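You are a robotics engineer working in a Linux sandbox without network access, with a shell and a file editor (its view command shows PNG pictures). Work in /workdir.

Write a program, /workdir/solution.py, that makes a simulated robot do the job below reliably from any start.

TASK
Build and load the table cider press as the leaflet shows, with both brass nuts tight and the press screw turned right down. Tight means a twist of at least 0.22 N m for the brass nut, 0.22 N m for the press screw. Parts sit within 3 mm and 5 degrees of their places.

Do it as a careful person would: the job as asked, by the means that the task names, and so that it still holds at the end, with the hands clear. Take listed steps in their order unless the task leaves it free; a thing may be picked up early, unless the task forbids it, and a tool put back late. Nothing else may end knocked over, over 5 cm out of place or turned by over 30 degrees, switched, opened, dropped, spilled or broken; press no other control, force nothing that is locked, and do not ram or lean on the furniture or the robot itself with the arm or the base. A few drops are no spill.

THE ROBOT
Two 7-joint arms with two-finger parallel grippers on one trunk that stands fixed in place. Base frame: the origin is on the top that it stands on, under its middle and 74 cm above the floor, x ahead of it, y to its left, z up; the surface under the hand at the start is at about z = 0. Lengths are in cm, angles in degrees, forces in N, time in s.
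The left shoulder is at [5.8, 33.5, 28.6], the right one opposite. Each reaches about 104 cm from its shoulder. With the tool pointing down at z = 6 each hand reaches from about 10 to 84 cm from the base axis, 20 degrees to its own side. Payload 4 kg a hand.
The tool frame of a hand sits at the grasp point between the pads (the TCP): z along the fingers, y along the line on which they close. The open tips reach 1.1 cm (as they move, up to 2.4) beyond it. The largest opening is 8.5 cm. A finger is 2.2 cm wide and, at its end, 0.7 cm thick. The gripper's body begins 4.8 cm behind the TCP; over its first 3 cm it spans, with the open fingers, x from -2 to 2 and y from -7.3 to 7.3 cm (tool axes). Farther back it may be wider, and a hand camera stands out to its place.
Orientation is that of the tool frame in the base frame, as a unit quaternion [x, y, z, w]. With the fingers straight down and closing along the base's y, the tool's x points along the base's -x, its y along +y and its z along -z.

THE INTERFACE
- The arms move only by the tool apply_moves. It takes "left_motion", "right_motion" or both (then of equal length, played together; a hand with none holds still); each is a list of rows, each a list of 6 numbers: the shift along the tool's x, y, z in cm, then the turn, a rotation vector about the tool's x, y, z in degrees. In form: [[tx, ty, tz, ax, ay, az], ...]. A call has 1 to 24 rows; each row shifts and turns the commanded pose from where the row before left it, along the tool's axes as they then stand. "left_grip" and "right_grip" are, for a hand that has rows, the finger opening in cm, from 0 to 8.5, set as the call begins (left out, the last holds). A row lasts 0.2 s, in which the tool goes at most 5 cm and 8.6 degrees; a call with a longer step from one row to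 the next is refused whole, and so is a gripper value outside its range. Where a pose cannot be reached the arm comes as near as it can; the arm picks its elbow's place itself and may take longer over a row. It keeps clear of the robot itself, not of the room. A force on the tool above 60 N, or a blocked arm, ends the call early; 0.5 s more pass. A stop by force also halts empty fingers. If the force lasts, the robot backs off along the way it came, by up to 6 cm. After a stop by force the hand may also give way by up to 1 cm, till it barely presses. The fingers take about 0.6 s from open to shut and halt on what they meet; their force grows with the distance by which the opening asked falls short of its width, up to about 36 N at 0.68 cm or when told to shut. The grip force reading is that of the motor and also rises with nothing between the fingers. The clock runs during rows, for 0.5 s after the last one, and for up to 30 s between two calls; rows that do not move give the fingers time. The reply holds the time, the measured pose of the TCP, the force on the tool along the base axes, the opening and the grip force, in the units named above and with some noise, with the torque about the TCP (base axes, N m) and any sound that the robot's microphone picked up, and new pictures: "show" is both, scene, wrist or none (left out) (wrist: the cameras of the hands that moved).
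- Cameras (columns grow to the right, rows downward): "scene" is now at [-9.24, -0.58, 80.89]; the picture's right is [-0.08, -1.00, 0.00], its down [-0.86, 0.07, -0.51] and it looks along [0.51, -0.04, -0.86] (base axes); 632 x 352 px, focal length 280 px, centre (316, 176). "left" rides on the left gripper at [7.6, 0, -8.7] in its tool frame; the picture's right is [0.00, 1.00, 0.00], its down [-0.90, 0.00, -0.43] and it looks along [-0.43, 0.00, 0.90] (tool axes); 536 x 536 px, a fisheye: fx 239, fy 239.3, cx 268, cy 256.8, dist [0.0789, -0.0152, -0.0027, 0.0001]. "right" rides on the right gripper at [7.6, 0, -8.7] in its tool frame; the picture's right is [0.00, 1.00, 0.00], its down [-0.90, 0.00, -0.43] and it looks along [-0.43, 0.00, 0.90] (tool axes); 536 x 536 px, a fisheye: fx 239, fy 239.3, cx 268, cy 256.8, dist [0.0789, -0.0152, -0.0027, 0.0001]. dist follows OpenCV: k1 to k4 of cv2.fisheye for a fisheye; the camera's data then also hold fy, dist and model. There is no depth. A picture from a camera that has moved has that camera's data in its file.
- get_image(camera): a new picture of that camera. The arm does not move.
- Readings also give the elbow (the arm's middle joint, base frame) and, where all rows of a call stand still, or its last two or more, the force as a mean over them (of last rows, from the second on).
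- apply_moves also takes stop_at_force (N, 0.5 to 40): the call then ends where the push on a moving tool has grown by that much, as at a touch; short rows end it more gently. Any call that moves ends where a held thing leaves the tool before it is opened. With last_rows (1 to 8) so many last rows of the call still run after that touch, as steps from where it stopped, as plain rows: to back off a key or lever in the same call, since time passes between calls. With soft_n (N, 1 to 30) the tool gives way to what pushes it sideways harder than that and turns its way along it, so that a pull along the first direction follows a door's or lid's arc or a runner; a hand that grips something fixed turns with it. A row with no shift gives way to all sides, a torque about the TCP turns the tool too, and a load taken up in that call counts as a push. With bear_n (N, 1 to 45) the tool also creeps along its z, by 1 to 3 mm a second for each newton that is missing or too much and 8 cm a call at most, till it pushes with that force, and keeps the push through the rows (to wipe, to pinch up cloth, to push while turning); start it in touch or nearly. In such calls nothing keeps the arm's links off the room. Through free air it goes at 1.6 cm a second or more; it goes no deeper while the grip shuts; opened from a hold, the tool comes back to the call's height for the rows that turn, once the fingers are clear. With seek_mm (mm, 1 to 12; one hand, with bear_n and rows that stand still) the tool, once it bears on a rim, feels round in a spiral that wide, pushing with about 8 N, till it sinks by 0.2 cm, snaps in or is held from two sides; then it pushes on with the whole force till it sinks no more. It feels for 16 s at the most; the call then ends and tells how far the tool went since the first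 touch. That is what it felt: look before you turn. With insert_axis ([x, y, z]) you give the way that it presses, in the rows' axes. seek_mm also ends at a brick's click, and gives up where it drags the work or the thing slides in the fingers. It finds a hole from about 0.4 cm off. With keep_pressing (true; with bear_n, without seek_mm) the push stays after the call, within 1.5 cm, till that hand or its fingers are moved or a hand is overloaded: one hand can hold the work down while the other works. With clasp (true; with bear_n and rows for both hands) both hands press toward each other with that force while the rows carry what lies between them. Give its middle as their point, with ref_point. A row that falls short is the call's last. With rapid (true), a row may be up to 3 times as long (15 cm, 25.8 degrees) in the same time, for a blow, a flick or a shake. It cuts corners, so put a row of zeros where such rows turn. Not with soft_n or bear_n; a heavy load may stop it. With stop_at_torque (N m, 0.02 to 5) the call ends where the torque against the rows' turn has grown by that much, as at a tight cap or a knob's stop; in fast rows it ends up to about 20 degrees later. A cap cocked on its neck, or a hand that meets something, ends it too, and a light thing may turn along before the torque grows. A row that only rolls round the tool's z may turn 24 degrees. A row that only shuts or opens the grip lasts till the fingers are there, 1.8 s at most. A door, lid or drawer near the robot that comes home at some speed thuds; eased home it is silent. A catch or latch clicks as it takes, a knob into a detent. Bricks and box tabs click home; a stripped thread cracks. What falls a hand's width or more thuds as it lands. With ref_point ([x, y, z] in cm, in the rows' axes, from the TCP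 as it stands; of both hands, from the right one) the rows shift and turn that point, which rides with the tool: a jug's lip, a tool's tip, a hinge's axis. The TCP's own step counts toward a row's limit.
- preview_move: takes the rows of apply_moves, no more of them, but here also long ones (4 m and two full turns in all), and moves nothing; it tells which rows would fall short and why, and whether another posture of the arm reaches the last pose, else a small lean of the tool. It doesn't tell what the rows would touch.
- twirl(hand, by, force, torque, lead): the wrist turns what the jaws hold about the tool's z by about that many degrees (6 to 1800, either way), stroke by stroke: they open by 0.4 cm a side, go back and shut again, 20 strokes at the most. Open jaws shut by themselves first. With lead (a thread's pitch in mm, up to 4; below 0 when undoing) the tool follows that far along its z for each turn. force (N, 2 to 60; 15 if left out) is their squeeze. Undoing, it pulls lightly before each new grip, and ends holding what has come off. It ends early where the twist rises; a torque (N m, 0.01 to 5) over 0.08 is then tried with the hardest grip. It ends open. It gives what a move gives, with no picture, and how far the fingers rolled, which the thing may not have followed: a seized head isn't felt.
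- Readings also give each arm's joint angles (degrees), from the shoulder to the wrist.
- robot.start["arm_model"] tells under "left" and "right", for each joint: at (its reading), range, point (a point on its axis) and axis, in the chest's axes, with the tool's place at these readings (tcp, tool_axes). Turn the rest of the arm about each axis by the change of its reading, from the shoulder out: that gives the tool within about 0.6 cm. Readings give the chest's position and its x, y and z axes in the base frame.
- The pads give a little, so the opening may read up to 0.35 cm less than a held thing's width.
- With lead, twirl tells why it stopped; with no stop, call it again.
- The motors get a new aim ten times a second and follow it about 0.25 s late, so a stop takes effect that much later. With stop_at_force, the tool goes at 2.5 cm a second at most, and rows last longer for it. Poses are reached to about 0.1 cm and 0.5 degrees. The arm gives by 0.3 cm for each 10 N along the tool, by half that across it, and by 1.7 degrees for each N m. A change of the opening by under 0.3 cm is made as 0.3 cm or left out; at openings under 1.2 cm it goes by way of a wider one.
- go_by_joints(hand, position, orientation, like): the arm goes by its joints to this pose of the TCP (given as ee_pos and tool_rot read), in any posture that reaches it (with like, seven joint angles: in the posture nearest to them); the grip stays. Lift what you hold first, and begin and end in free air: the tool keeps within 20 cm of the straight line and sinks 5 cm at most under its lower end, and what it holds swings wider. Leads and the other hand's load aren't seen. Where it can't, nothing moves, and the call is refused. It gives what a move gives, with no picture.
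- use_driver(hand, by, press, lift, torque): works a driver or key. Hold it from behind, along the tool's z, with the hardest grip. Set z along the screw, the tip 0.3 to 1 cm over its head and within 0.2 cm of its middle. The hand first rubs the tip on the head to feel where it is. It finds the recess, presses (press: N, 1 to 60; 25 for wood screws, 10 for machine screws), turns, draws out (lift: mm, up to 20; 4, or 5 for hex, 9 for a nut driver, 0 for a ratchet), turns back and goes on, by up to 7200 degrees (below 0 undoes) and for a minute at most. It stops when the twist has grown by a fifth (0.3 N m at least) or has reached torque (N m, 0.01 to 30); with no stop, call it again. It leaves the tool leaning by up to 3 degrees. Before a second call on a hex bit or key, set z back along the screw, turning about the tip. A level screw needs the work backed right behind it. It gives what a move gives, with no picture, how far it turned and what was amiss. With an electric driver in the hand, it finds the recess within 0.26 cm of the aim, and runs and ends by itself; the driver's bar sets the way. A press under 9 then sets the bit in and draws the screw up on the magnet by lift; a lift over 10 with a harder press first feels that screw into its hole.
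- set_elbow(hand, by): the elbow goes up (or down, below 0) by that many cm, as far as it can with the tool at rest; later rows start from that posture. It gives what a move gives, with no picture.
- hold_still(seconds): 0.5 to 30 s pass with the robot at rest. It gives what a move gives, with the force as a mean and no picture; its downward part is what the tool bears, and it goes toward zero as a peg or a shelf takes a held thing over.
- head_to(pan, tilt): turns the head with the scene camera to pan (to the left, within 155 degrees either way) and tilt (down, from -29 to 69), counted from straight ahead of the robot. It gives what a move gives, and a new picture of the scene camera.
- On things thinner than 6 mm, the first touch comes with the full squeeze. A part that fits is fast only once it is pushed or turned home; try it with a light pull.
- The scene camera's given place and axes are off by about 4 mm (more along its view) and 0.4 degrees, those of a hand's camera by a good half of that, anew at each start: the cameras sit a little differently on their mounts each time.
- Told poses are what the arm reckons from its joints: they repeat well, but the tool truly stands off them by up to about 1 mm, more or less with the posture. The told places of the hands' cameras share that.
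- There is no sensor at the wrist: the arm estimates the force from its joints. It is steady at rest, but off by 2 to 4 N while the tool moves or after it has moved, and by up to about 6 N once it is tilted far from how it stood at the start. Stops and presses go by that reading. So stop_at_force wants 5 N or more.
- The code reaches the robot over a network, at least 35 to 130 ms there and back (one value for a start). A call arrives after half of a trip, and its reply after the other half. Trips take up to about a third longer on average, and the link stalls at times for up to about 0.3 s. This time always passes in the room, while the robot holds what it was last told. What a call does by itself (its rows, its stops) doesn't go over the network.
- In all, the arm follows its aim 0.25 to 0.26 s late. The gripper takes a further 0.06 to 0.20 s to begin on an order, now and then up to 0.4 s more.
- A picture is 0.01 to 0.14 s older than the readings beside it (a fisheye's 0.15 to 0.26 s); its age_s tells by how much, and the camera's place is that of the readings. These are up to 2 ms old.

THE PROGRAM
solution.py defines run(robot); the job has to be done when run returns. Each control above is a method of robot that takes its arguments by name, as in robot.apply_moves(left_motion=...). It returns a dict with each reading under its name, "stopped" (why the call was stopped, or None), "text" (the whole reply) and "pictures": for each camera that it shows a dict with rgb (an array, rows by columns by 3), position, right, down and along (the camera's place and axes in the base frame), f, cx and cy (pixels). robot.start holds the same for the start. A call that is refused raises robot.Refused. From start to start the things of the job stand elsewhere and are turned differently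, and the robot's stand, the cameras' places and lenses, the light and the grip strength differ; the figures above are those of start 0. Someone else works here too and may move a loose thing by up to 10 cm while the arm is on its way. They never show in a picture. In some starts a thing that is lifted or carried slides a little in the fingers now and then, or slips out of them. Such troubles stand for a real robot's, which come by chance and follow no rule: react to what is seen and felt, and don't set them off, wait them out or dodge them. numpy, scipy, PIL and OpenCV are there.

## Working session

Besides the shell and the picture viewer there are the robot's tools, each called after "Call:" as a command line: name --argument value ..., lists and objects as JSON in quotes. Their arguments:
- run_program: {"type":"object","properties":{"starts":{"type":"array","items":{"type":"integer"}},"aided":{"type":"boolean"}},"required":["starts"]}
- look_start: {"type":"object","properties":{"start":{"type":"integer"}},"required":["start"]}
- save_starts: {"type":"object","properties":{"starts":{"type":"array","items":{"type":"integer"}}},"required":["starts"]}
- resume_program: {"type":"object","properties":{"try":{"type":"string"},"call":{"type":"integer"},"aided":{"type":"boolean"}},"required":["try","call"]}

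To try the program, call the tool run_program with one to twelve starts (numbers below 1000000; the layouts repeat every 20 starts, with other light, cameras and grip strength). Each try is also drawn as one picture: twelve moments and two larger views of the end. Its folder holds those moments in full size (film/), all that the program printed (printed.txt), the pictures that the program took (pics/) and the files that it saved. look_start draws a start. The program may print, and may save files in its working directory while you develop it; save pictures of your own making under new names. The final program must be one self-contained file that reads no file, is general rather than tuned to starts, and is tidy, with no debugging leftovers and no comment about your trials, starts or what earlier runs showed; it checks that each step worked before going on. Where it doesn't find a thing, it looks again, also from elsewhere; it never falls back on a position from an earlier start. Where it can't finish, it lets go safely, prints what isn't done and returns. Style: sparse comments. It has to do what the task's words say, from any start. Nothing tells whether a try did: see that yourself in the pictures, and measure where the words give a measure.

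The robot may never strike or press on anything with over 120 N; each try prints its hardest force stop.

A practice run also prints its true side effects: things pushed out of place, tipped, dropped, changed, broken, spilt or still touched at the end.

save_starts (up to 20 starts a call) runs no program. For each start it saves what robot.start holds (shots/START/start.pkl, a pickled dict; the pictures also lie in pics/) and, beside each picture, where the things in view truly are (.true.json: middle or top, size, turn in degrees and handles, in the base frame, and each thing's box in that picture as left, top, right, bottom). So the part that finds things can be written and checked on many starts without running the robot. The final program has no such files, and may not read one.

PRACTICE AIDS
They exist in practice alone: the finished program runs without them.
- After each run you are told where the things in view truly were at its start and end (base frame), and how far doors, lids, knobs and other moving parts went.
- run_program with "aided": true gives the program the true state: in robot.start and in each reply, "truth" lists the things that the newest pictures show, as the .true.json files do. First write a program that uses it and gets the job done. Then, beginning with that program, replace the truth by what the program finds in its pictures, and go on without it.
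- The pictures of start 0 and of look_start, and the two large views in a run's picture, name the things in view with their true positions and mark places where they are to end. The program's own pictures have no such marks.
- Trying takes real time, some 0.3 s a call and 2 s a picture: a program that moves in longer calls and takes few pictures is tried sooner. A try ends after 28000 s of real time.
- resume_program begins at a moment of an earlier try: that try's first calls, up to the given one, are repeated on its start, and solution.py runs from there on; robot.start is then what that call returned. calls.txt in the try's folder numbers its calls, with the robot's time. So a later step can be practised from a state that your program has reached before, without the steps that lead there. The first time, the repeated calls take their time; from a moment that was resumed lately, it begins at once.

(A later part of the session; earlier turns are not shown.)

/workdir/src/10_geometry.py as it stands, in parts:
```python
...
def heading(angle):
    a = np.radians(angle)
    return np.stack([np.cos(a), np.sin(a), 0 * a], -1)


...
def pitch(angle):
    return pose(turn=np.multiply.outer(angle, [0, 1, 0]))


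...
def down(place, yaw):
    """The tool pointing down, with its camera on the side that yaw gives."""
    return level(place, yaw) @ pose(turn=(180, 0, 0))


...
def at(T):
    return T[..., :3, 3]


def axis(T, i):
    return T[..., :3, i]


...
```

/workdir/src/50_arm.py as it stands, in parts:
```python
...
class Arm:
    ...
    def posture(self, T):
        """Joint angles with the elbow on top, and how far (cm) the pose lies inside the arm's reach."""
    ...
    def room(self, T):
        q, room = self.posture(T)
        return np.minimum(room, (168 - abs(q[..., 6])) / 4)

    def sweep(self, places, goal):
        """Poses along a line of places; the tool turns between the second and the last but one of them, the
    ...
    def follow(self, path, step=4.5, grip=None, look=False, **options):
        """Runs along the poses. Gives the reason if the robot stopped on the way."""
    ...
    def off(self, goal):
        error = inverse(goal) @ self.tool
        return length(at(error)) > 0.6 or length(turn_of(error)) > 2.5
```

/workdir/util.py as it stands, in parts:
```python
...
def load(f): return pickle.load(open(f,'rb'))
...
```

```bash
cd /workdir && ls && cat src/10_geometry.py && cat src/50_arm.py && cat x7.py
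```

```text
ba.py
cal0.pkl
caml.pkl
d.pkl
lib0.py
lib1.py
m1.py
m2.py
meas.py
mont.py
pics
runs
shots
show.py
solution.py
src
start0
util.py
v
x1.py
x2.py
x3.py
x4.py
x5.py
x6.py
x7.py
"""Builds and loads the table cider press. Lengths are in cm, angles in degrees, poses are 4x4 matrices."""
import itertools

import cv2
import numpy as np
from scipy.spatial.transform import Rotation

UP = np.array([0.0, 0.0, 1.0])


class Trouble(Exception):
    """A step did not work out."""


# ---------------------------------------------------------------- geometry

def length(v):
    return np.sqrt(np.einsum('...i,...i', v, v))


def unit(v):
    v = np.asarray(v, float)
    return v / (length(v)[..., None] + 1e-12)


def wrap(angle, period=360):
    return (angle + period / 2) % period - period / 2


def heading(angle):
    a = np.radians(angle)
    return np.stack([np.cos(a), np.sin(a), 0 * a], -1)


def bearing(v):
    return np.degrees(np.arctan2(v[..., 1], v[..., 0]))


def pose(shift=(0, 0, 0), turn=(0, 0, 0)):
    shift, turn = np.broadcast_arrays(np.asarray(shift, float), np.asarray(turn, float))
    T = np.zeros(shift.shape[:-1] + (4, 4))
    T[..., :3, :3] = Rotation.from_rotvec(np.radians(turn).reshape(-1, 3)).as_matrix().reshape(T[..., :3, :3].shape)
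    T[..., :3, 3] = shift
    T[..., 3, 3] = 1
    return T


def spin(angle):
    return pose(turn=np.multiply.outer(angle, UP))


def pitch(angle):
    return pose(turn=np.multiply.outer(angle, [0, 1, 0]))


def level(place, yaw=0):
    return pose(place) @ spin(yaw)


def down(place, yaw):
    """The tool pointing down, with its camera on the side that yaw gives."""
    return level(place, yaw) @ pose(turn=(180, 0, 0))


def inverse(T):
    return np.linalg.inv(T)


def at(T):
    return T[..., :3, 3]


def axis(T, i):
    return T[..., :3, i]


def turn_of(T):
    R = T[..., :3, :3]
    return np.degrees(Rotation.from_matrix(R.reshape(-1, 3, 3)).as_rotvec()).reshape(R.shape[:-1])


def carry(T, points):
    return points @ np.swapaxes(T[..., :3, :3], -1, -2) + T[..., None, :3, 3]


def moved(T, by):
    T = np.array(np.broadcast_to(T, np.broadcast_shapes(T.shape[:-2], np.shape(by)[:-1]) + (4, 4)))
    T[..., :3, 3] += by
    return T


def raised(T, by):
    return moved(T, np.multiply.outer(by, UP))


def angle_between(a, b):
    return np.degrees(np.arctan2(length(np.cross(a, b)), (a * b).sum(-1)))


def swing(a, b):
    """The shortest turn from direction a to direction b."""
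    return unit(np.cross(a, b)) * angle_between(a, b)[..., None]


def turned(T, turn):
    """T turned about its own origin, by a turn given in the outer frame."""
    out = pose(turn=turn) @ T
    out[..., :3, 3] = at(T)
    return out


def lean(T):
    return angle_between(axis(T, 2), UP)


# ---------------------------------------------------------------- arms

class Arm:
    def __init__(self, robot, side):
        self.robot, self.side = robot, side
        self.reading = robot.start
        self.aim = self.tool
        self.mount = np.zeros(6)
        self.load = None
        model = robot.start['arm_model'][side]
        points = np.array(model['point']) + robot.start['chest position']
        axes = np.array(model['axis'])
        links = np.diff([points[1], points[3], points[5], np.add(model['tcp'], robot.start['chest position'])], axis=0)
        self.shoulder = np.r_[points[0, :2], points[1, 2]]
        self.upper, self.fore, self.hand = length(links)
        self.sense = np.sign([axes[0, 2], 1, 1, 1, axes[4] @ links[1], 1, axes[6] @ links[2]])

    @property
    def tool(self):
        turn = Rotation.from_quat(self.reading[self.side + '_tool_rot']).as_rotvec(degrees=True)
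        return pose(self.reading[self.side + '_ee_pos'], turn)

    @property
    def opening(self):
        return self.reading[self.side + '_opening']

    @property
    def joints(self):
        return np.array(self.reading[self.side + '_joint angles'])

    def posture(self, T):
        """Joint angles with the elbow on top, and how far (cm) the pose lies inside the arm's reach."""
        z = axis(T, 2)
        span = at(T) - self.hand * z - self.shoulder
        far, out = length(span), heading(bearing(span))
        reach = np.clip(far, self.upper - self.fore + 0.1, self.upper + self.fore - 0.1)
        bend = np.arccos((reach ** 2 - self.upper ** 2 - self.fore ** 2) / (2 * self.upper * self.fore))
        rise = np.radians(angle_between(span, UP)) - np.arcsin(self.fore * np.sin(bend) / reach)
        fore = np.sin(rise + bend)[..., None] * out + np.cos(rise + bend)[..., None] * UP
        hinge, wrist = np.cross(UP, out), unit(np.cross(fore, z))

        def about(a, b, c):
            return np.degrees(np.arctan2((np.cross(a, b) * c).sum(-1), (a * b).sum(-1)))

        q = np.stack([bearing(span), np.degrees(rise), 0 * far, np.degrees(bend), about(hinge, wrist, fore),
                      angle_between(fore, z), about(-wrist, axis(T, 1), z)], -1)
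        room = np.min([far - 25.5, self.upper + self.fore - 1.2 - far, length(span[..., :2]) - 12,
                       (112 - q[..., 5]) / 4, (q[..., 5] - 10) / 4, (135 - abs(q[..., 4])) / 4], 0)
        return q * self.sense, room

    def room(self, T):
        q, room = self.posture(T)
        return np.minimum(room, (168 - abs(q[..., 6])) / 4)

    def sweep(self, places, goal):
        """Poses along a line of places; the tool turns between the second and the last but one of them, the
        way round that keeps the last joint off its stops."""
        leans = [swing(-UP, axis(T, 2)) for T in (self.aim, goal)]
        yaws = [bearing(axis(turned(T, -s), 0)) for T, s in zip((self.aim, goal), leans)]
        q0, q1 = self.posture(self.aim)[0], self.posture(goal)[0]
        q0[6] = self.joints[6] + wrap(q0[6] - self.joints[6])
        change = (q1 - q0) * self.sense
        expected = change[0] - change[6]
        yaw = expected + wrap(yaws[1] - yaws[0] - expected)
        places = np.array(places)
        gaps = length(np.diff(places, axis=0))
        share = gaps + 1e-3
        if len(gaps) > 2:
            share[[0, -1]] = 0
        share /= share.sum()
        cost = np.maximum(gaps, share * (abs(yaw) + length(leans[1] - leans[0])) / 4) + 1e-6
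        knots = np.r_[0, np.cumsum(cost)]
        s = np.unique(np.r_[np.linspace(0, knots[-1], int(knots[-1] / 2) + 2), knots])
        part = np.interp(s, knots, np.r_[0, np.cumsum(share)])
        line = np.stack([np.interp(s, knots, c) for c in places.T], -1)
        return turned(down(line, yaws[0] + part * yaw), leans[0] + part[:, None] * (leans[1] - leans[0]))

    def send(self, rows, grip=None, **options):
        options[self.side + '_motion'] = [[float(v) for v in row] for row in rows]
        if grip is not None:
            options[self.side + '_grip'] = float(np.clip(grip, 0, 8.5))
        self.reading = self.robot.apply_moves(**options)
        return self.reading['stopped']

    def rows(self, path, step, ease):
        steps = inverse(path[:-1]) @ path[1:]
        turns = turn_of(steps)
        knots = np.r_[0, np.cumsum(np.maximum(length(at(steps)) / step, length(turns) / 8.2) + 1e-9)]
        total = knots[-1]
        if ease and total > 1.5:
            s = np.r_[0, np.linspace(0.45, total - 0.45, int(np.ceil(total - 0.9)) + 1), total]
        else:
            s = np.linspace(0, total, int(np.ceil(total)) + 1)
        i = np.minimum(np.searchsorted(knots, s, 'right') - 1, len(steps) - 1)
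        part = ((s - knots[i]) / (knots[i + 1] - knots[i]))[:, None]
        poses = path[i] @ pose(at(steps)[i] * part, turns[i] * part)
        steps = inverse(poses[:-1]) @ poses[1:]
        return list(np.hstack([at(steps), turn_of(steps)]))

    def follow(self, path, step=4.5, grip=None, look=False, **options):
        """Runs along the poses. Gives the reason if the robot stopped on the way."""
        rows = self.rows(path, step, step > 1) + [np.zeros(6)] * (3 if look else 0)
        stopped = None
        for i in range(0, len(rows), 24):
            if look and i + 24 >= len(rows):
                options['show'] = 'wrist'
            stopped = self.send(rows[i:i + 24], grip, **options)
            if stopped:
                break
        self.aim = path[-1]
        if stopped:
            way = unit(at(path[-1]) - at(path[0]))
            self.aim = moved(self.aim, way * (way @ (at(self.tool) - at(self.aim))))
        self.trim(1 if stopped and 'measured one' in stopped else 0.3)
        return stopped

    def trim(self, share):
        """Draws the reckoned command towards the measured pose."""
        error = inverse(self.aim) @ self.tool
        if length(at(error)) > 0.5 or length(turn_of(error)) > 2:
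            share = 1
        self.aim = self.aim @ pose(at(error) * share, turn_of(error) * share)

    def line(self, goal, step=4.5, **options):
        return self.follow(np.array([self.aim, goal]), step, **options)

    def grip(self, opening):
        self.send([np.zeros(6)], opening)
        return self.opening

    def off(self, goal):
        error = inverse(goal) @ self.tool
        return length(at(error)) > 0.6 or length(turn_of(error)) > 2.5

import pickle,time
def run(robot):
    t0=time.time()
    L,R=Arm(robot,'left'),Arm(robot,'right'); out={'start':robot.start,'views':[]}
    def go(a,p,yaw,look=True,tilt=0):
        g=down(p,yaw)@pitch(tilt); s=a.follow(a.sweep([at(a.aim),at(g)],g),look=look)
        if s or a.off(g): print('OFF',a.side,p,yaw,s,a.joints,a.posture(g))
        if look: out['views'].append((a.side,a.reading['pictures'][a.side],a.tool,a.opening,a.joints,a.posture(g)[0],a.reading.get('truth')))
    def cam(a,x,y,z,yaw,**k): go(a,np.array([x,y,z])-7.6*heading(yaw),yaw,**k)
    b=[t for t in robot.start['truth']['things'] if t['name']=='washer'][0]['centre'] if isinstance(robot.start['truth'],dict) else None
    if b is None:
        tr=robot.start['truth']; print(type(tr),str(tr)[:300]); b=[t for t in tr if t['name']=='washer'][0]['centre']
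    C=np.array([b[0]+17.68,b[1]-41.68,0])
    go(L,[32,42,36],120,False)
    for yaw in (170,60,-60): go(R,C+[0,0,28]-2*heading(yaw),yaw)
    cam(R,56,-22,28,-100); cam(R,68,-32,24,0,tilt=8); cam(R,68,-14,24,20,tilt=8)
    cam(R,24,-12,33,120)
    go(R,[42,-42,38],90,False)
    out['scene']=robot.get_image(camera='scene')['pictures']['scene']
    cam(L,24,30,32,90);cam(L,14,16,32,150); cam(L,20,2,32,-160 if 0 else 110); cam(L,34,16,32,60)
    for yaw in (75,-45,-165): go(L,C+[0,0,28]-2*heading(yaw),yaw)
    pickle.dump(out,open('survey.pkl','wb'))
    print('real',round(t0%10000),round(time.time()-t0),L.reading['time'])
```

```bash
cd /workdir && cat util.py meas.py show.py ba.py && ls runs runs/* | head -80
```

```text
import numpy as np, cv2, pickle
def load(f): return pickle.load(open(f,'rb'))
def proj(p,P):
    d=np.asarray(P,float)-p['position']; x=d@p['right']; y=d@p['down']; z=d@p['along']
    if 'dist' not in p: return np.stack([x/z*p['f']+p['cx'],y/z*p['f']+p['cy']],-1)
    r=np.hypot(x,y)+1e-12; t=np.arctan2(r,z); k=p['dist']; t2=t*t
    td=t*(1+t2*(k[0]+t2*(k[1]+t2*(k[2]+t2*k[3]))))
    return np.stack([x/r*td*p['f']+p['cx'],y/r*td*p['fy']+p['cy']],-1)
def flat(p,fov=90,n=1200):
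    g=(np.arange(n)-n/2)/(n/2)*np.tan(np.radians(fov/2)); X,Y=np.meshgrid(g,g)
    P=p['position']+p['along']+X[...,None]*p['right']+Y[...,None]*p['down']
    uv=proj(p,P).astype('f4'); return cv2.remap(p['rgb'],uv[...,0],uv[...,1],cv2.INTER_CUBIC)
def save(n,im): cv2.imwrite('/workdir/v/'+n+'.png',np.ascontiguousarray(im[...,::-1]))
def rays(p,uv):
    uv=np.asarray(uv,float)
    if 'dist' not in p:
        d=p['along']+((uv[...,0]-p['cx'])/p['f'])[...,None]*p['right']+((uv[...,1]-p['cy'])/p['f'])[...,None]*p['down']
        return d/np.linalg.norm(d,axis=-1,keepdims=True)
    x=(uv[...,0]-p['cx'])/p['f']; y=(uv[...,1]-p['cy'])/p['fy']; td=np.hypot(x,y)+1e-12; t=td.copy(); k=p['dist']
    for _ in range(12):
        t2=t*t; t=td/(1+t2*(k[0]+t2*(k[1]+t2*(k[2]+t2*k[3]))))
    s=np.sin(t)/td
    return (x*s)[...,None]*p['right']+(y*s)[...,None]*p['down']+np.cos(t)[...,None]*p['along']
def hit(p,uv,z):
    d=rays(p,uv); return p['position']+d*((z-p['position'][2])/d[...,2])[...,None]
def tri(obs):
    M=np.zeros((3,3));b=np.zeros(3)
    for p,uv in obs:
        d=rays(p,uv); Q=np.eye(3)-np.outer(d,d); M+=Q; b+=Q@p['position']
    X=np.linalg.solve(M,b); return X.round(2),[np.round(proj(p,X)-uv,1) for p,uv in obs]
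def plane(p,o,ex,ey,w,h,s):
    X,Y=np.meshgrid((np.arange(int(w*s))+.5)/s-w/2,h/2-(np.arange(int(h*s))+.5)/s)
    P=np.asarray(o,float)+X[...,None]*np.asarray(ex,float)+Y[...,None]*np.asarray(ey,float)
    uv=proj(p,P).astype('f4'); return cv2.remap(p['rgb'],uv[...,0],uv[...,1],cv2.INTER_CUBIC)
def top(p,c,z,w,s,yaw=0,h=None):
    a=np.radians(yaw); return plane(p,[c[0],c[1],z],[np.cos(a),np.sin(a),0],[-np.sin(a),np.cos(a),0],w,h or w,s)
def grid(ims,n):
    ims=list(ims)
    while len(ims)%n: ims.append(np.zeros_like(ims[0]))
    return np.vstack([np.hstack(ims[i:i+n]) for i in range(0,len(ims),n)])
from ba import *
from scipy.ndimage import map_coordinates
def samp(p,uv):
    if 'f32' not in p: p['f32']=cv2.GaussianBlur(p['rgb'].astype('f4'),(0,0),.6)
    s=uv.shape[:-1]; u=uv.reshape(s[0],-1,2).astype('f4')
    return cv2.remap(p['f32'],u[...,0],u[...,1],cv2.INTER_CUBIC).reshape(*s,3)
def search(p,uv,n,R):
    s=np.arange(-R-1,R+1.01,.5); t=n[:,::-1]*[1,-1]
    I=sum(samp(p,uv[:,None]+s[None,:,None]*n[:,None]+k*t[:,None]) for k in(-1,0,1))/3
    I=np.sqrt(np.maximum(I,0)+8)
    g=np.linalg.norm(I[:,2:]-I[:,:-2],axis=-1); s=s[1:-1]
    pk=(g[:,1:-1]>=g[:,2:])&(g[:,1:-1]>g[:,:-2]); sc=np.where(pk,g[:,1:-1]*np.exp(-.5*(s[1:-1]/R)**2),0); j=sc.argmax(1)+1; i=np.arange(len(j))
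    a,b,c=g[i,j-1],g[i,j],g[i,j+1]
    return s[j]+.25*(a-c)/np.minimum(a-2*b+c,-1e-6),np.where(sc.max(1)>0,b,0)
def circ(c,r,z,n=72):
    a=(np.arange(n)+.5)*2*np.pi/n
    return np.stack([c[0]+r*np.cos(a),c[1]+r*np.sin(a),z+0*a],1),np.stack([-np.sin(a),np.cos(a),0*a],1)
def line(a,b,n=6,m=.15):
    a,b=np.array(a,float),np.array(b,float); t=np.linspace(m,1-m,n)[:,None]; return a+t*(b-a),np.tile((b-a)/np.linalg.norm(b-a),(n,1))
def rect(c,yaw,w,h,z,n=(5,5)):
    R=Rot.from_euler('z',yaw,degrees=True).as_matrix(); k=[np.array([c[0],c[1],z])+R@[sx*w/2,sy*h/2,0] for sx,sy in((1,1),(-1,1),(-1,-1),(1,-1))]
    return cat([line(k[i],k[(i+1)%4],n[i%2],.2) for i in range(4)])
def cat(l): return np.vstack([a for a,b in l]),np.vstack([b for a,b in l])
def fit(model,x0,ps,cam=None,Rs=(4,3,2,1.5,1.5),free=True,gmin=.25,ymax=290):
    names=list(x0); x=np.r_[[x0[k] for k in names],np.zeros(6) if cam is None else cam]
    for p in ps: samp(p,np.zeros((1,1,2)))
    def allp(x):
        o=[]
        for p in ps:
            q=adj(p,x[-6:]); P,T=model(dict(zip(names,x)),q); o.append((proj(q,P),proj(q,P+.01*T)))
        return o
    for R in Rs:
        obs=[]
        for p,(uv,u2) in zip(ps,allp(x)):
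            t=u2-uv; t/=np.linalg.norm(t,axis=1)[:,None]; n=t[:,::-1]*[1,-1]; d,g=search(p,uv,n,R)
            ok=(g>gmin)&(np.hypot(uv[:,0]-268,uv[:,1]-257)<255)&(uv[:,1]>5)&(uv[:,1]<ymax)
            obs.append((uv+d[:,None]*n,n,ok*np.minimum(g,1)**.5))
        x00=x.copy()
        def res(x): return np.concatenate([(((uv-o)*n).sum(1)*w)[w>0] for (uv,_),(o,n,w) in zip(allp(x),obs)]+[x[-6:]/.3 if free else (x[-6:]-cam)*1e3,(x-x00)*.3])
        r=least_squares(res,x,loss='cauchy',f_scale=.15*R,max_nfev=12); x=r.x
    sd=np.sqrt(np.diag(np.linalg.inv(r.jac.T@r.jac)))*.3
    print({k:(round(float(v),3),round(float(s),3)) for k,v,s in zip(names,x,sd)},'cam',x[-6:].round(3),'med',np.median(abs(r.fun)).round(3),len(r.fun))
    return dict(zip(names,x)),x[-6:]
def draw(p,P,k=3,col=(0,255,0),im=None):
    if im is None: im=cv2.resize(p['rgb'],None,fx=k,fy=k,interpolation=cv2.INTER_CUBIC)
    for u in proj(p,P): cv2.circle(im,(int(round((u[0]+.5)*k-.5)),int(round((u[1]+.5)*k-.5))),1,col,-1)
    return im
def cyl(c,r,z0,z1,q,topc=True,bot=True,side=True,n=24):
    v=q['position'][:2]-np.array(c[:2]); d=np.linalg.norm(v); a0=np.arctan2(v[1],v[0]); h=np.arccos(min(r/d,.999)); l=[]
    if topc: l.append(circ(c,r,z1,n))
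    if bot:
        a=a0+np.linspace(-.9,.9,n//2)*h; l.append((np.stack([c[0]+r*np.cos(a),c[1]+r*np.sin(a),z0+0*a],1),np.stack([-np.sin(a),np.cos(a),0*a],1)))
    if side:
        for s in(-1,1):
            x,y=c[0]+r*np.cos(a0+s*h),c[1]+r*np.sin(a0+s*h); l.append(line([x,y,z0],[x,y,z1],8))
    return cat(l)
H2=lambda a:np.array([np.cos(np.radians(a)),np.sin(np.radians(a))])
import sys,glob
from util import *
D=glob.glob(f'runs/{sys.argv[1]}*')[0]
L=lambda n: load(f'{D}/{n}.pkl')[0]
save('m0',grid([cv2.resize(L(n)['rgb'][140:390,143:393],None,fx=1.6,fy=1.6,interpolation=cv2.INTER_CUBIC) for n in sys.argv[2:]],4))
from util import *
from scipy.spatial.transform import Rotation as Rot
from scipy.optimize import least_squares
def adj(p,x):
    M=np.stack([p['right'],p['down'],p['along']],1); U,_,V=np.linalg.svd(M); M=U@V
    N=M@Rot.from_rotvec(np.radians(x[3:6])).as_matrix()
    q=dict(p); q.update(position=p['position']+M@x[:3],right=N[:,0],down=N[:,1],along=N[:,2]); return q
def tracks(ps,c,w,zs,s=10):
    out=[]
    for z in zs:
        ims=[cv2.cvtColor(top(p,c,z,w,s),cv2.COLOR_RGB2GRAY).astype('f4') for p in ps]
        ims=[cv2.GaussianBlur(i,(0,0),1)-cv2.GaussianBlur(i,(0,0),6) for i in ims]
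        W=lambda x,y:np.array([c[0]+(x+.5)/s-w/2,c[1]+w/2-(y+.5)/s,z])
        ok=lambda p,X:(lambda u:np.hypot(u[0]-268,u[1]-257)<240 and 8<u[1]<285)(proj(p,X))
        n=int(w*s);h=14;m=8
        for y in range(30,n-30,20):
            for x in range(30,n-30,20):
                X=W(x,y); vis=[i for i,p in enumerate(ps) if ok(p,X)]
                if len(vis)<3: continue
                r=min(vis,key=lambda i:np.linalg.norm(ps[i]['position']-X))
                t=ims[r][y-h:y+h+1,x-h:x+h+1]; tr=[(r,proj(ps[r],X))]
                for i in vis:
                    if i==r: continue
                    S=cv2.matchTemplate(ims[i][y-h-m:y+h+m+1,x-h-m:x+h+m+1],t,cv2.TM_CCOEFF_NORMED)
                    a,b=np.unravel_index(S.argmax(),S.shape)
                    if S.max()<.85 or not(0<a<2*m and 0<b<2*m): continue
                    H=np.array([[S[a,b+1]+S[a,b-1]-2*S[a,b],(S[a+1,b+1]+S[a-1,b-1]-S[a+1,b-1]-S[a-1,b+1])/4],[0,S[a+1,b]+S[a-1,b]-2*S[a,b]]]);H[1,0]=H[0,1]
                    if np.linalg.eigvalsh(-H)[0]<.02: continue
                    d=-np.linalg.solve(H,[(S[a,b+1]-S[a,b-1])/2,(S[a+1,b]-S[a-1,b])/2])
                    tr.append((i,proj(ps[i],W(x+b-m+d[0],y+a-m+d[1]))))
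                if len(tr)>=3: out.append((z,tr))
    return out
def solve(ps,T):
    def res(x,det=False):
        qs=[adj(p,x) for p in ps]; o=[];Z=[]
        I=np.array([i for z,t in T for i,u in t]); U=np.array([u for z,t in T for i,u in t]); K=np.array([k for k,(z,t) in enumerate(T) for _ in t])
        D=np.zeros((len(I),3));O=D.copy()
        for i,q in enumerate(qs): D[I==i]=rays(q,U[I==i]); O[I==i]=q['position']
        Q=np.eye(3)-D[:,:,None]*D[:,None,:]; M=np.zeros((len(T),3,3));b=np.zeros((len(T),3))
        np.add.at(M,K,Q);np.add.at(b,K,(Q@O[...,None])[...,0]); X=np.linalg.solve(M,b[...,None])[...,0]
        e=(Q@(X[K]-O)[...,None])[...,0]/np.linalg.norm(X[K]-O,axis=1)[:,None]*239
        if det: return e,X,I
        return np.r_[e.ravel(),x[:3]/.3,x[3:]/.3]
    r=least_squares(res,np.zeros(6),loss='soft_l1',f_scale=.3); e,X,I=res(r.x,True)
    print(r.x.round(3),'sd',np.sqrt(np.diag(np.linalg.inv(r.jac.T@r.jac))).round(3)*.3,len(T),np.median(np.linalg.norm(e,axis=1)).round(2))
    return r.x,X
if __name__=='__main__':
    L=lambda n: load(f'runs/004_start0/{n}.pkl')[0]
    cal={}
    for h,idx in (('r',[0,1,2,5,6,7,8,9,10,11,12,13]),('l',range(6))):
        ps=[L(f'{h}{i}') for i in idx]
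        T=tracks(ps,(43,-8),70,[0,1.2,2.8,4]); x,X=solve(ps,T); cal[h]=x
        print(np.histogram(X[:,2],np.arange(-.55,5,.1))[0])
    pickle.dump(cal,open('cal0.pkl','wb'))
runs:
002_start1
003_start0
004_start0
005_start0
006_start0
007_start0
008_start0

runs/002_start1:
pics

runs/003_start0:
a0.pkl
a1.pkl
a2.pkl
a3.pkl
a4.pkl
b0.pkl
b1.pkl
b2.pkl
b3.pkl
calls.txt
film
film.png
leaf0.pkl
leaf1.pkl
leaf2.pkl
pics
printed.txt
s.pkl
solution.py

runs/004_start0:
calls.txt
film
film.png
l0.pkl
l1.pkl
l2.pkl
l3.pkl
l4.pkl
l5.pkl
mast0.pkl
mast1.pkl
pics
printed.txt
r0.pkl
r1.pkl
r10.pkl
r11.pkl
r12.pkl
r13.pkl
r2.pkl
r3.pkl
r4.pkl
r5.pkl
r6.pkl
r7.pkl
r8.pkl
r9.pkl
solution.py

runs/005_start0:
calls.txt
film
film.png
g0.pkl
g1.pkl
g2.pkl
g3.pkl
g4.pkl
g5.pkl
g6.pkl
g7.pkl
g8.pkl
pics
printed.txt
solution.py
```

View /workdir/start0/pics/000_scene.png

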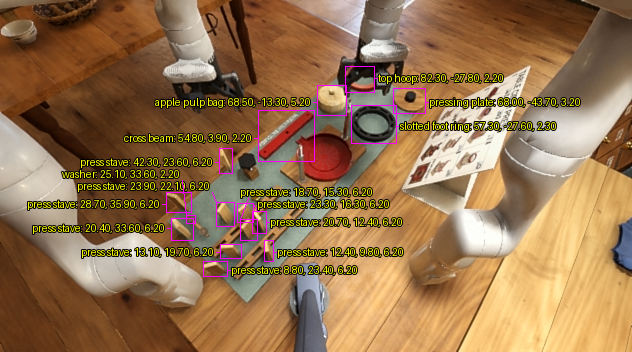

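```bash
cd /workdir && ls shots/0 shots/0/pics && cat shots/0/pics/*scene.true.json | head -c 2500; echo; python3 -c "
import pickle
s=pickle.load(open('shots/0/start.pkl','rb')); print(s.keys()); print(s['pictures']['left'].keys())
"; cat lib1.py; cat x6.py | head -80
```

```text
shots/0:
pics
start.pkl

shots/0/pics:
000_left.json
000_left.png
000_left.true.json
000_right.json
000_right.png
000_right.true.json
000_scene.json
000_scene.png
000_scene.true.json
{"time_s": 0.0, "things": [{"name": "slotted foot ring", "centre": [57.3, -27.6, 2.3], "size": [15.3, 16.1, 2.2], "yaw": 135.0, "tilt": 0, "foot_top_z": [1.2, 3.4], "box": [351, 105, 396, 143]}, {"name": "press stave", "centre": [20.4, 33.6, 6.2], "size": [0.9, 3.0, 10.0], "yaw": -55.0, "tilt": 0, "foot_top_z": [1.2, 11.2], "box": [171, 218, 193, 240]}, {"name": "press stave", "centre": [8.8, 23.4, 6.2], "size": [0.9, 3.0, 10.0], "yaw": 12.0, "tilt": 0, "foot_top_z": [1.2, 11.2], "box": [203, 261, 227, 276]}, {"name": "press stave", "centre": [23.3, 16.3, 6.2], "size": [0.9, 3.0, 10.0], "yaw": -135.0, "tilt": 0, "foot_top_z": [1.2, 11.2], "box": [237, 203, 253, 222]}, {"name": "press stave", "centre": [13.1, 19.7, 6.2], "size": [0.9, 3.0, 10.0], "yaw": 0.0, "tilt": 0, "foot_top_z": [1.2, 11.2], "box": [220, 244, 241, 258]}, {"name": "press stave", "centre": [18.7, 15.3, 6.2], "size": [0.9, 3.0, 10.0], "yaw": -129.0, "tilt": 0, "foot_top_z": [1.2, 11.2], "box": [240, 219, 257, 240]}, {"name": "press stave", "centre": [42.3, 23.6, 6.2], "size": [0.9, 3.0, 10.0], "yaw": -75.0, "tilt": 0, "foot_top_z": [1.2, 11.2], "box": [219, 148, 232, 173]}, {"name": "press stave", "centre": [28.7, 35.9, 6.2], "size": [0.9, 3.0, 10.0], "yaw": 158.0, "tilt": 0, "foot_top_z": [1.2, 11.2], "box": [166, 192, 191, 212]}, {"name": "press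 stave", "centre": [23.9, 22.1, 6.2], "size": [0.9, 3.0, 10.0], "yaw": -118.0, "tilt": 0, "foot_top_z": [1.2, 11.2], "box": [216, 202, 234, 226]}, {"name": "press stave", "centre": [20.7, 12.4, 6.2], "size": [0.9, 3.0, 10.0], "yaw": 124.0, "tilt": 0, "foot_top_z": [1.2, 11.2], "box": [252, 211, 266, 233]}, {"name": "press stave", "centre": [12.4, 9.8, 6.2], "size": [0.9, 3.0, 10.0], "yaw": -86.0, "tilt": 0, "foot_top_z": [1.2, 11.2], "box": [264, 240, 273, 261]}, {"name": "top hoop", "centre": [82.3, -27.8, 2.2], "size": [15.8, 15.8, 2.0], "yaw": -129.0, "tilt": 0, "foot_top_z": [1.2, 3.2], "box": [345, 66, 374, 92]}, {"name": "apple pulp bag", "centre": [68.5, -13.3, 5.2], "size": [11.0, 11.0, 7.9], "yaw": 135.0, "tilt": 0, "foot_top_z": [1.2, 9.1], "box": [317, 85, 346, 115]}, {"name": "pressing plate", "centre": [68.0, -43.7, 3.2], "size": [11.8, 11.8, 3.9], "yaw": 86.0, "tilt": 0, "foot_top_z": [1.2, 5.1], "box": [393, 88, 425, 113]}, {"name": "cross beam", "centre": [54.8, 3.9, 2.2], "size": [25.4, 3.4, 2.0], "yaw": 135.0, "tilt": 0, "foot_top_z": [1.2, 3.2], "box": [258, 110, 314, 161]}, {"name": "washer", "centre": [25.1, 33.6, 2.2], "size"
dict_keys(['stopped', 'text', 'time', 'left_ee_pos', 'left_tool_rot', 'left_ft_force', 'left_ft_torque', 'left_opening', 'left_finger_force', 'left_joint angles', 'left_elbow', 'right_ee_pos', 'right_tool_rot', 'right_ft_force', 'right_ft_torque', 'right_opening', 'right_finger_force', 'right_joint angles', 'right_elbow', 'chest position', 'chest axes', 'head pan, tilt', 'pictures', 'arm_model'])
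dict_keys(['position', 'right', 'down', 'along', 'f', 'cx', 'cy', 'fy', 'dist', 'model', 'age_s', 'rgb'])
class B(B):
    def __init__(s,robot):
        s.r=robot; s.last=robot.start; s.cmd={h:s.meas(h) for h in ('left','right')}
    def meas(s,h): return np.array(s.last[h+'_ee_pos']),Rot.from_quat(s.last[h+'_tool_rot']).as_matrix()
    def pose(s,h): return s.cmd[h]
    def sync(s,h): s.cmd[h]=s.meas(h)
    def go(s,h,p,R=None,grip=None,step=4,ang=8,quiet=True,**k):
        p=np.array(p,float); p0,R0=s.cmd[h]
        if R is None: R=R0
        rows=s.rows(h,p,R,step,ang)
        for i in range(0,len(rows),24):
            kw={h+'_motion':rows[i:i+24]}
            if grip is not None: kw[h+'_grip']=grip
            r=s.call('apply_moves',**kw,**k)
            if r['stopped']: break
        q,Q=s.meas(h); s.cmd[h]=p,R
        if r['stopped']: d=unit(p-p0+1e-9); s.cmd[h]=p0+d*(d@(q-p0)),R
        bad=np.linalg.norm(q-s.cmd[h][0])>.4 or np.degrees(Rot.from_matrix(Q.T@R).magnitude())>1.5
        if bad: s.sync(h)
        if bad or not quiet: print(h,'BAD' if bad else 'go',p.round(2),'err',(q-p).round(2),np.degrees(Rot.from_matrix(Q@R.T).as_rotvec()).round(1),r[h+'_joint angles'] if bad else '',r[h+'_ft_force'],r[h+'_opening'],r['time'],(r['stopped'] or '')[:40])
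        return r
    def jump(s,h,p,R,**k):
        ok=super().jump(h,p,R,**k)
        if ok: s.cmd[h]=np.array(p,float),R
        return ok
    def look(s,h,name=None):
        r=s.call('get_image',camera=h); p=r['pictures'][h]
        if name: pickle.dump((p,s.last['text'],s.meas(h) if h!='scene' else None,r.get('truth')),open(name+'.pkl','wb'))
        return p
    def turn(s,h,p,y0,y1,**k):
        p0=s.cmd[h][0]; n=int(abs(y1-y0)//150)+1
        for i in range(1,n+1): s.go(h,p0+(p-p0)*i/n,down(y0+(y1-y0)*i/n),**k)
    def shot(s,h,name,n=3):
        r=still(s,h,n,show='wrist'); p=r['pictures'][h]
        pickle.dump((p,s.last['text'],s.meas(h),r.get('truth')),open(name+'.pkl','wb')); return p
    def twirl(s,h,**k):
        r=s.call('twirl',hand=h,**k); s.sync(h); st(s,h,'twirl %s t=%s'%(k,r['time'])); print('   ',r[h+'_joint angles']); return r
import time
def run(robot):
    t0=time.time()
    b=B(robot); C=A(42.78,-8.08,0); h='left'
    still(b,h,1,5); b.go(h,C+32*Z)
    b.jump(h,A(36,22,34),down(225),like=[0,0,0,100,0,70,130])
    P=C+11*H(135)
    for i,(p,y) in enumerate([(A(33,18,17),225),(A(30,22,17),135),(A(35,14,17),45)]):
        b.go(h,p+A(0,0,8),down(y)); b.go(h,p); b.shot(h,f'n{i}')
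    b.go(h,A(34,26,22),down(135))
    R=rv(13*H(135))@down(225)
    W=A(25.12,33.62,2.2); b.go(h,W-R[:,2]*16,R,grip=4); b.shot(h,'w0')
    b.go(h,W-R[:,2]*(2.42-.35),step=1.5,quiet=False); b.shot(h,'w1'); still(b,h,1,0); st(b,h,'washer')
    b.go(h,W-R[:,2]*18); b.shot(h,'w2')
    o=-R[:,2]*(2.42-.35)
    b.go(h,A(35,18,30)); b.go(h,P+o+30*Z); b.go(h,P+o+23*Z); b.go(h,P+o+22*Z,step=.5,quiet=False); b.shot(h,'w3')
    b.go(h,P+o+18.8*Z,step=.3,stop_at_force=6,quiet=False); b.shot(h,'w4')
    if b.cmd[h][0][2]>22.5: still(b,h,2,bear_n=6,seek_mm=4,insert_axis=list(R.T@-Z)); st(b,h,'seek'); b.sync(h)
    still(b,h,1,3.6); b.go(h,P+30*Z,down(225)); b.shot(h,'w5')
    N=A(30.97,14.41,0)
    b.go(h,N+30*Z,down(210),grip=4.6); b.go(h,N+14*Z); b.shot(h,'n3'); b.go(h,N+(1.5+2.35)*Z,step=1.5,quiet=False); still(b,h,1,0); st(b,h,'nut'); b.shot(h,'n4')
    b.go(h,N+30*Z); b.go(h,P+30*Z,down(180)); b.go(h,P+26*Z); b.go(h,P+24.8*Z,step=.5,quiet=False); b.shot(h,'n5')
    b.go(h,P+22*Z,step=.2,stop_at_force=6,quiet=False); b.shot(h,'n6')
    print('real',time.time()-t0,b.last['time'])
    b.twirl(h,by=360,lead=1.25,torque=.3); b.shot(h,'n7')
    print('real',time.time()-t0,b.last['time'])
```

```bash
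cd /workdir && cat > build.sh <<'E'
#!/bin/sh
cd /workdir && cat src/*.py > solution.py && python3 -m py_compile solution.py
E
chmod +x build.sh
cat > x7.py <<'E'

import pickle,time
def plan(C):
    def cam(x,y,z,yaw): return np.array([x,y,z])-7.6*heading(yaw),yaw
    P=[('left',[32,42,36],-110,0,False)]
    P+=[('right',C+[0,0,28]-2*heading(y),y,0,True) for y in (170,60,-60)]
    P+=[('right',*cam(56,-22,28,-60),0,True),('right',*cam(68,-32,24,0),8,True),('right',*cam(68,-14,24,20),8,True),('right',*cam(24,-12,33,120),0,True),('right',[42,-42,38],90,0,False)]
    P+=[('left',*cam(26,30,32,-110),0,True),('left',*cam(14,14,32,-150),0,True),('left',*cam(20,0,32,-130),0,True),('left',*cam(34,16,32,-60),0,True)]
    P+=[('left',C+[0,0,28]-2*heading(y),y,0,True) for y in (-165,-45,75)]
    return P
def run(robot):
    t0=time.time()
    A={s:Arm(robot,s) for s in('left','right')}; out={'start':robot.start,'views':[]}
    tr=robot.start['truth']; print(type(tr),str(tr)[:200])
    if isinstance(tr,dict): tr=tr.get('things') or [t for v in tr.values() for t in (v['things'] if isinstance(v,dict) else v)]
    w=[t for t in tr if t['name']=='washer']
    b=w[0]['centre'] if w else (25.1,33.6)
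    C=np.array([b[0]+17.68,b[1]-41.68,0])
    for k,(s,p,yaw,tilt,look) in enumerate(plan(C)):
        a=A[s]; g=down(p,yaw)@pitch(tilt); st=a.follow(a.sweep([at(a.aim),at(g)],g),look=look)
        if st or a.off(g): print('OFF',a.side,p,yaw,st,a.joints,a.posture(g))
        if look: out['views'].append((a.side,a.reading['pictures'][a.side],a.tool,a.opening,a.joints,a.posture(g)[0],a.reading.get('truth')))
        if k==8: out['scene']=robot.get_image(camera='scene')['pictures']['scene']
    pickle.dump(out,open('survey.pkl','wb'))
    print('real',round(t0%10000),round(time.time()-t0),a.reading['time'])
E
cat src/10_geometry.py src/50_arm.py x7.py > solution.py
python3 - <<'E'
from solution import *
np.set_printoptions(precision=1,suppress=True)
class R: start=pickle.load(open('shots/0/start.pkl','rb'))
A={s:Arm(R,s) for s in('left','right')}
for C in ([42.78,-8.08,0],[49.85,-1,0]):
  for s,p,y,t,l in plan(np.array(C)):
    g=down(p,y)@pitch(t); print(s,np.array(p),y,A[s].posture(g)[0],A[s].room(g).round(1), axis(g,2))
E
```

```text
left [32 42 36] -110 [-19.1  -5.1   0.  101.6   0.   83.5 129.1] 7.1 [-0.  0. -1.]
right [44.7 -8.4 28. ] 170 [ 32.4  21.9   0.   84.2  -0.   73.9 137.6] 7.6 [ 0.  0. -1.]
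right [41.8 -9.8 28. ] 60 [32.9 17.6  0.  90.4  0.  71.9 27.1] 10.0 [ 0. -0. -1.]
right [41.8 -6.3 28. ] -60 [ 36.7  20.2   0.   86.7  -0.   73.1 -96.7] 9.7 [-0. -0. -1.]
right [ 52.2 -15.4  28. ] -60 [ 20.8  26.6   0.   76.8   0.   76.6 -80.8] 8.8 [-0. -0. -1.]
right [ 60.4 -32.   24. ] 0 [ 1.1 29.2  0.  80.7  0.2 62.1 -1.2] 12.5 [ 0.1 -0.  -1. ]
right [ 60.9 -16.6  24. ] 20 [16.4 33.   0.  74.1 -0.6 64.9  3.8] 11.8 [ 0.1  0.  -1. ]
right [ 27.8 -18.6  33. ] 120 [ 33.5  -6.3   0.  108.2   0.   78.1  86.5] 8.5 [ 0.  0. -1.]
right [ 42 -42  38] 90 [-14.    7.8   0.   84.7  -0.   87.6 104. ] 6.1 [ 0. -0. -1.]
left [28.6 37.1 32. ] -110 [-10.4 -10.5   0.  113.4   0.   77.1 120.4] 8.7 [-0.  0. -1.]
left [20.6 17.8 32. ] -150 [ 46.2 -13.3   0.  115.4   0.   77.9 103.8] 8.5 [-0.  0. -1.]
left [24.9  5.8 32. ] -130 [ 55.2   3.5   0.  100.5  -0.   75.9  74.8] 9.0 [-0.  0. -1.]
left [30.2 22.6 32. ] -60 [ 23.3  -5.7   0.  109.5  -0.   76.2  36.7] 9.0 [-0. -0. -1.]
left [44.7 -7.6 28. ] -165 [ 46.3  36.2   0.   60.4   0.   83.4 118.7] 7.2 [-0.  0. -1.]
left [41.4 -6.7 28. ] -45 [48.3 31.8  0.  68.1 -0.  80.1 -3.3] 8.0 [-0. -0. -1.]
left [ 42.3 -10.   28. ] 75 [  49.9   36.5    0.    59.9    0.    83.6 -124.9] 7.1 [ 0. -0. -1.]
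left [32 42 36] -110 [-19.1  -5.1   0.  101.6   0.   83.5 129.1] 7.1 [-0.  0. -1.]
right [51.8 -1.3 28. ] 170 [ 34.6  35.6   0.   61.5  -0.   82.9 135.4] 7.3 [ 0.  0. -1.]
right [48.9 -2.7 28. ] 60 [35.2 30.8  0.  69.8  0.  79.4 24.8] 8.1 [ 0. -0. -1.]
right [48.9  0.7 28. ] -60 [ 38.2  33.8   0.   64.6  -0.   81.6 -98.2] 7.6 [-0. -0. -1.]
right [ 52.2 -15.4  28. ] -60 [ 20.8  26.6   0.   76.8   0.   76.6 -80.8] 8.8 [-0. -0. -1.]
right [ 60.4 -32.   24. ] 0 [ 1.1 29.2  0.  80.7  0.2 62.1 -1.2] 12.5 [ 0.1 -0.  -1. ]
right [ 60.9 -16.6  24. ] 20 [16.4 33.   0.  74.1 -0.6 64.9  3.8] 11.8 [ 0.1  0.  -1. ]
right [ 27.8 -18.6  33. ] 120 [ 33.5  -6.3   0.  108.2   0.   78.1  86.5] 8.5 [ 0.  0. -1.]
right [ 42 -42  38] 90 [-14.    7.8   0.   84.7  -0.   87.6 104. ] 6.1 [ 0. -0. -1.]
left [28.6 37.1 32. ] -110 [-10.4 -10.5   0.  113.4   0.   77.1 120.4] 8.7 [-0.  0. -1.]
left [20.6 17.8 32. ] -150 [ 46.2 -13.3   0.  115.4   0.   77.9 103.8] 8.5 [-0.  0. -1.]
left [24.9  5.8 32. ] -130 [ 55.2   3.5   0.  100.5  -0.   75.9  74.8] 9.0 [-0.  0. -1.]
left [30.2 22.6 32. ] -60 [ 23.3  -5.7   0.  109.5  -0.   76.2  36.7] 9.0 [-0. -0. -1.]
left [51.8 -0.5 28. ] -165 [ 36.2  37.2   0.   58.6   0.   84.2 128.8] 6.9 [-0.  0. -1.]
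left [48.4  0.4 28. ] -45 [37.5 32.3  0.  67.2 -0.  80.5  7.5] 7.9 [-0. -0. -1.]
left [49.3 -2.9 28. ] 75 [  39.7   36.5    0.    59.8    0.    83.7 -114.7] 7.1 [ 0. -0. -1.]
```

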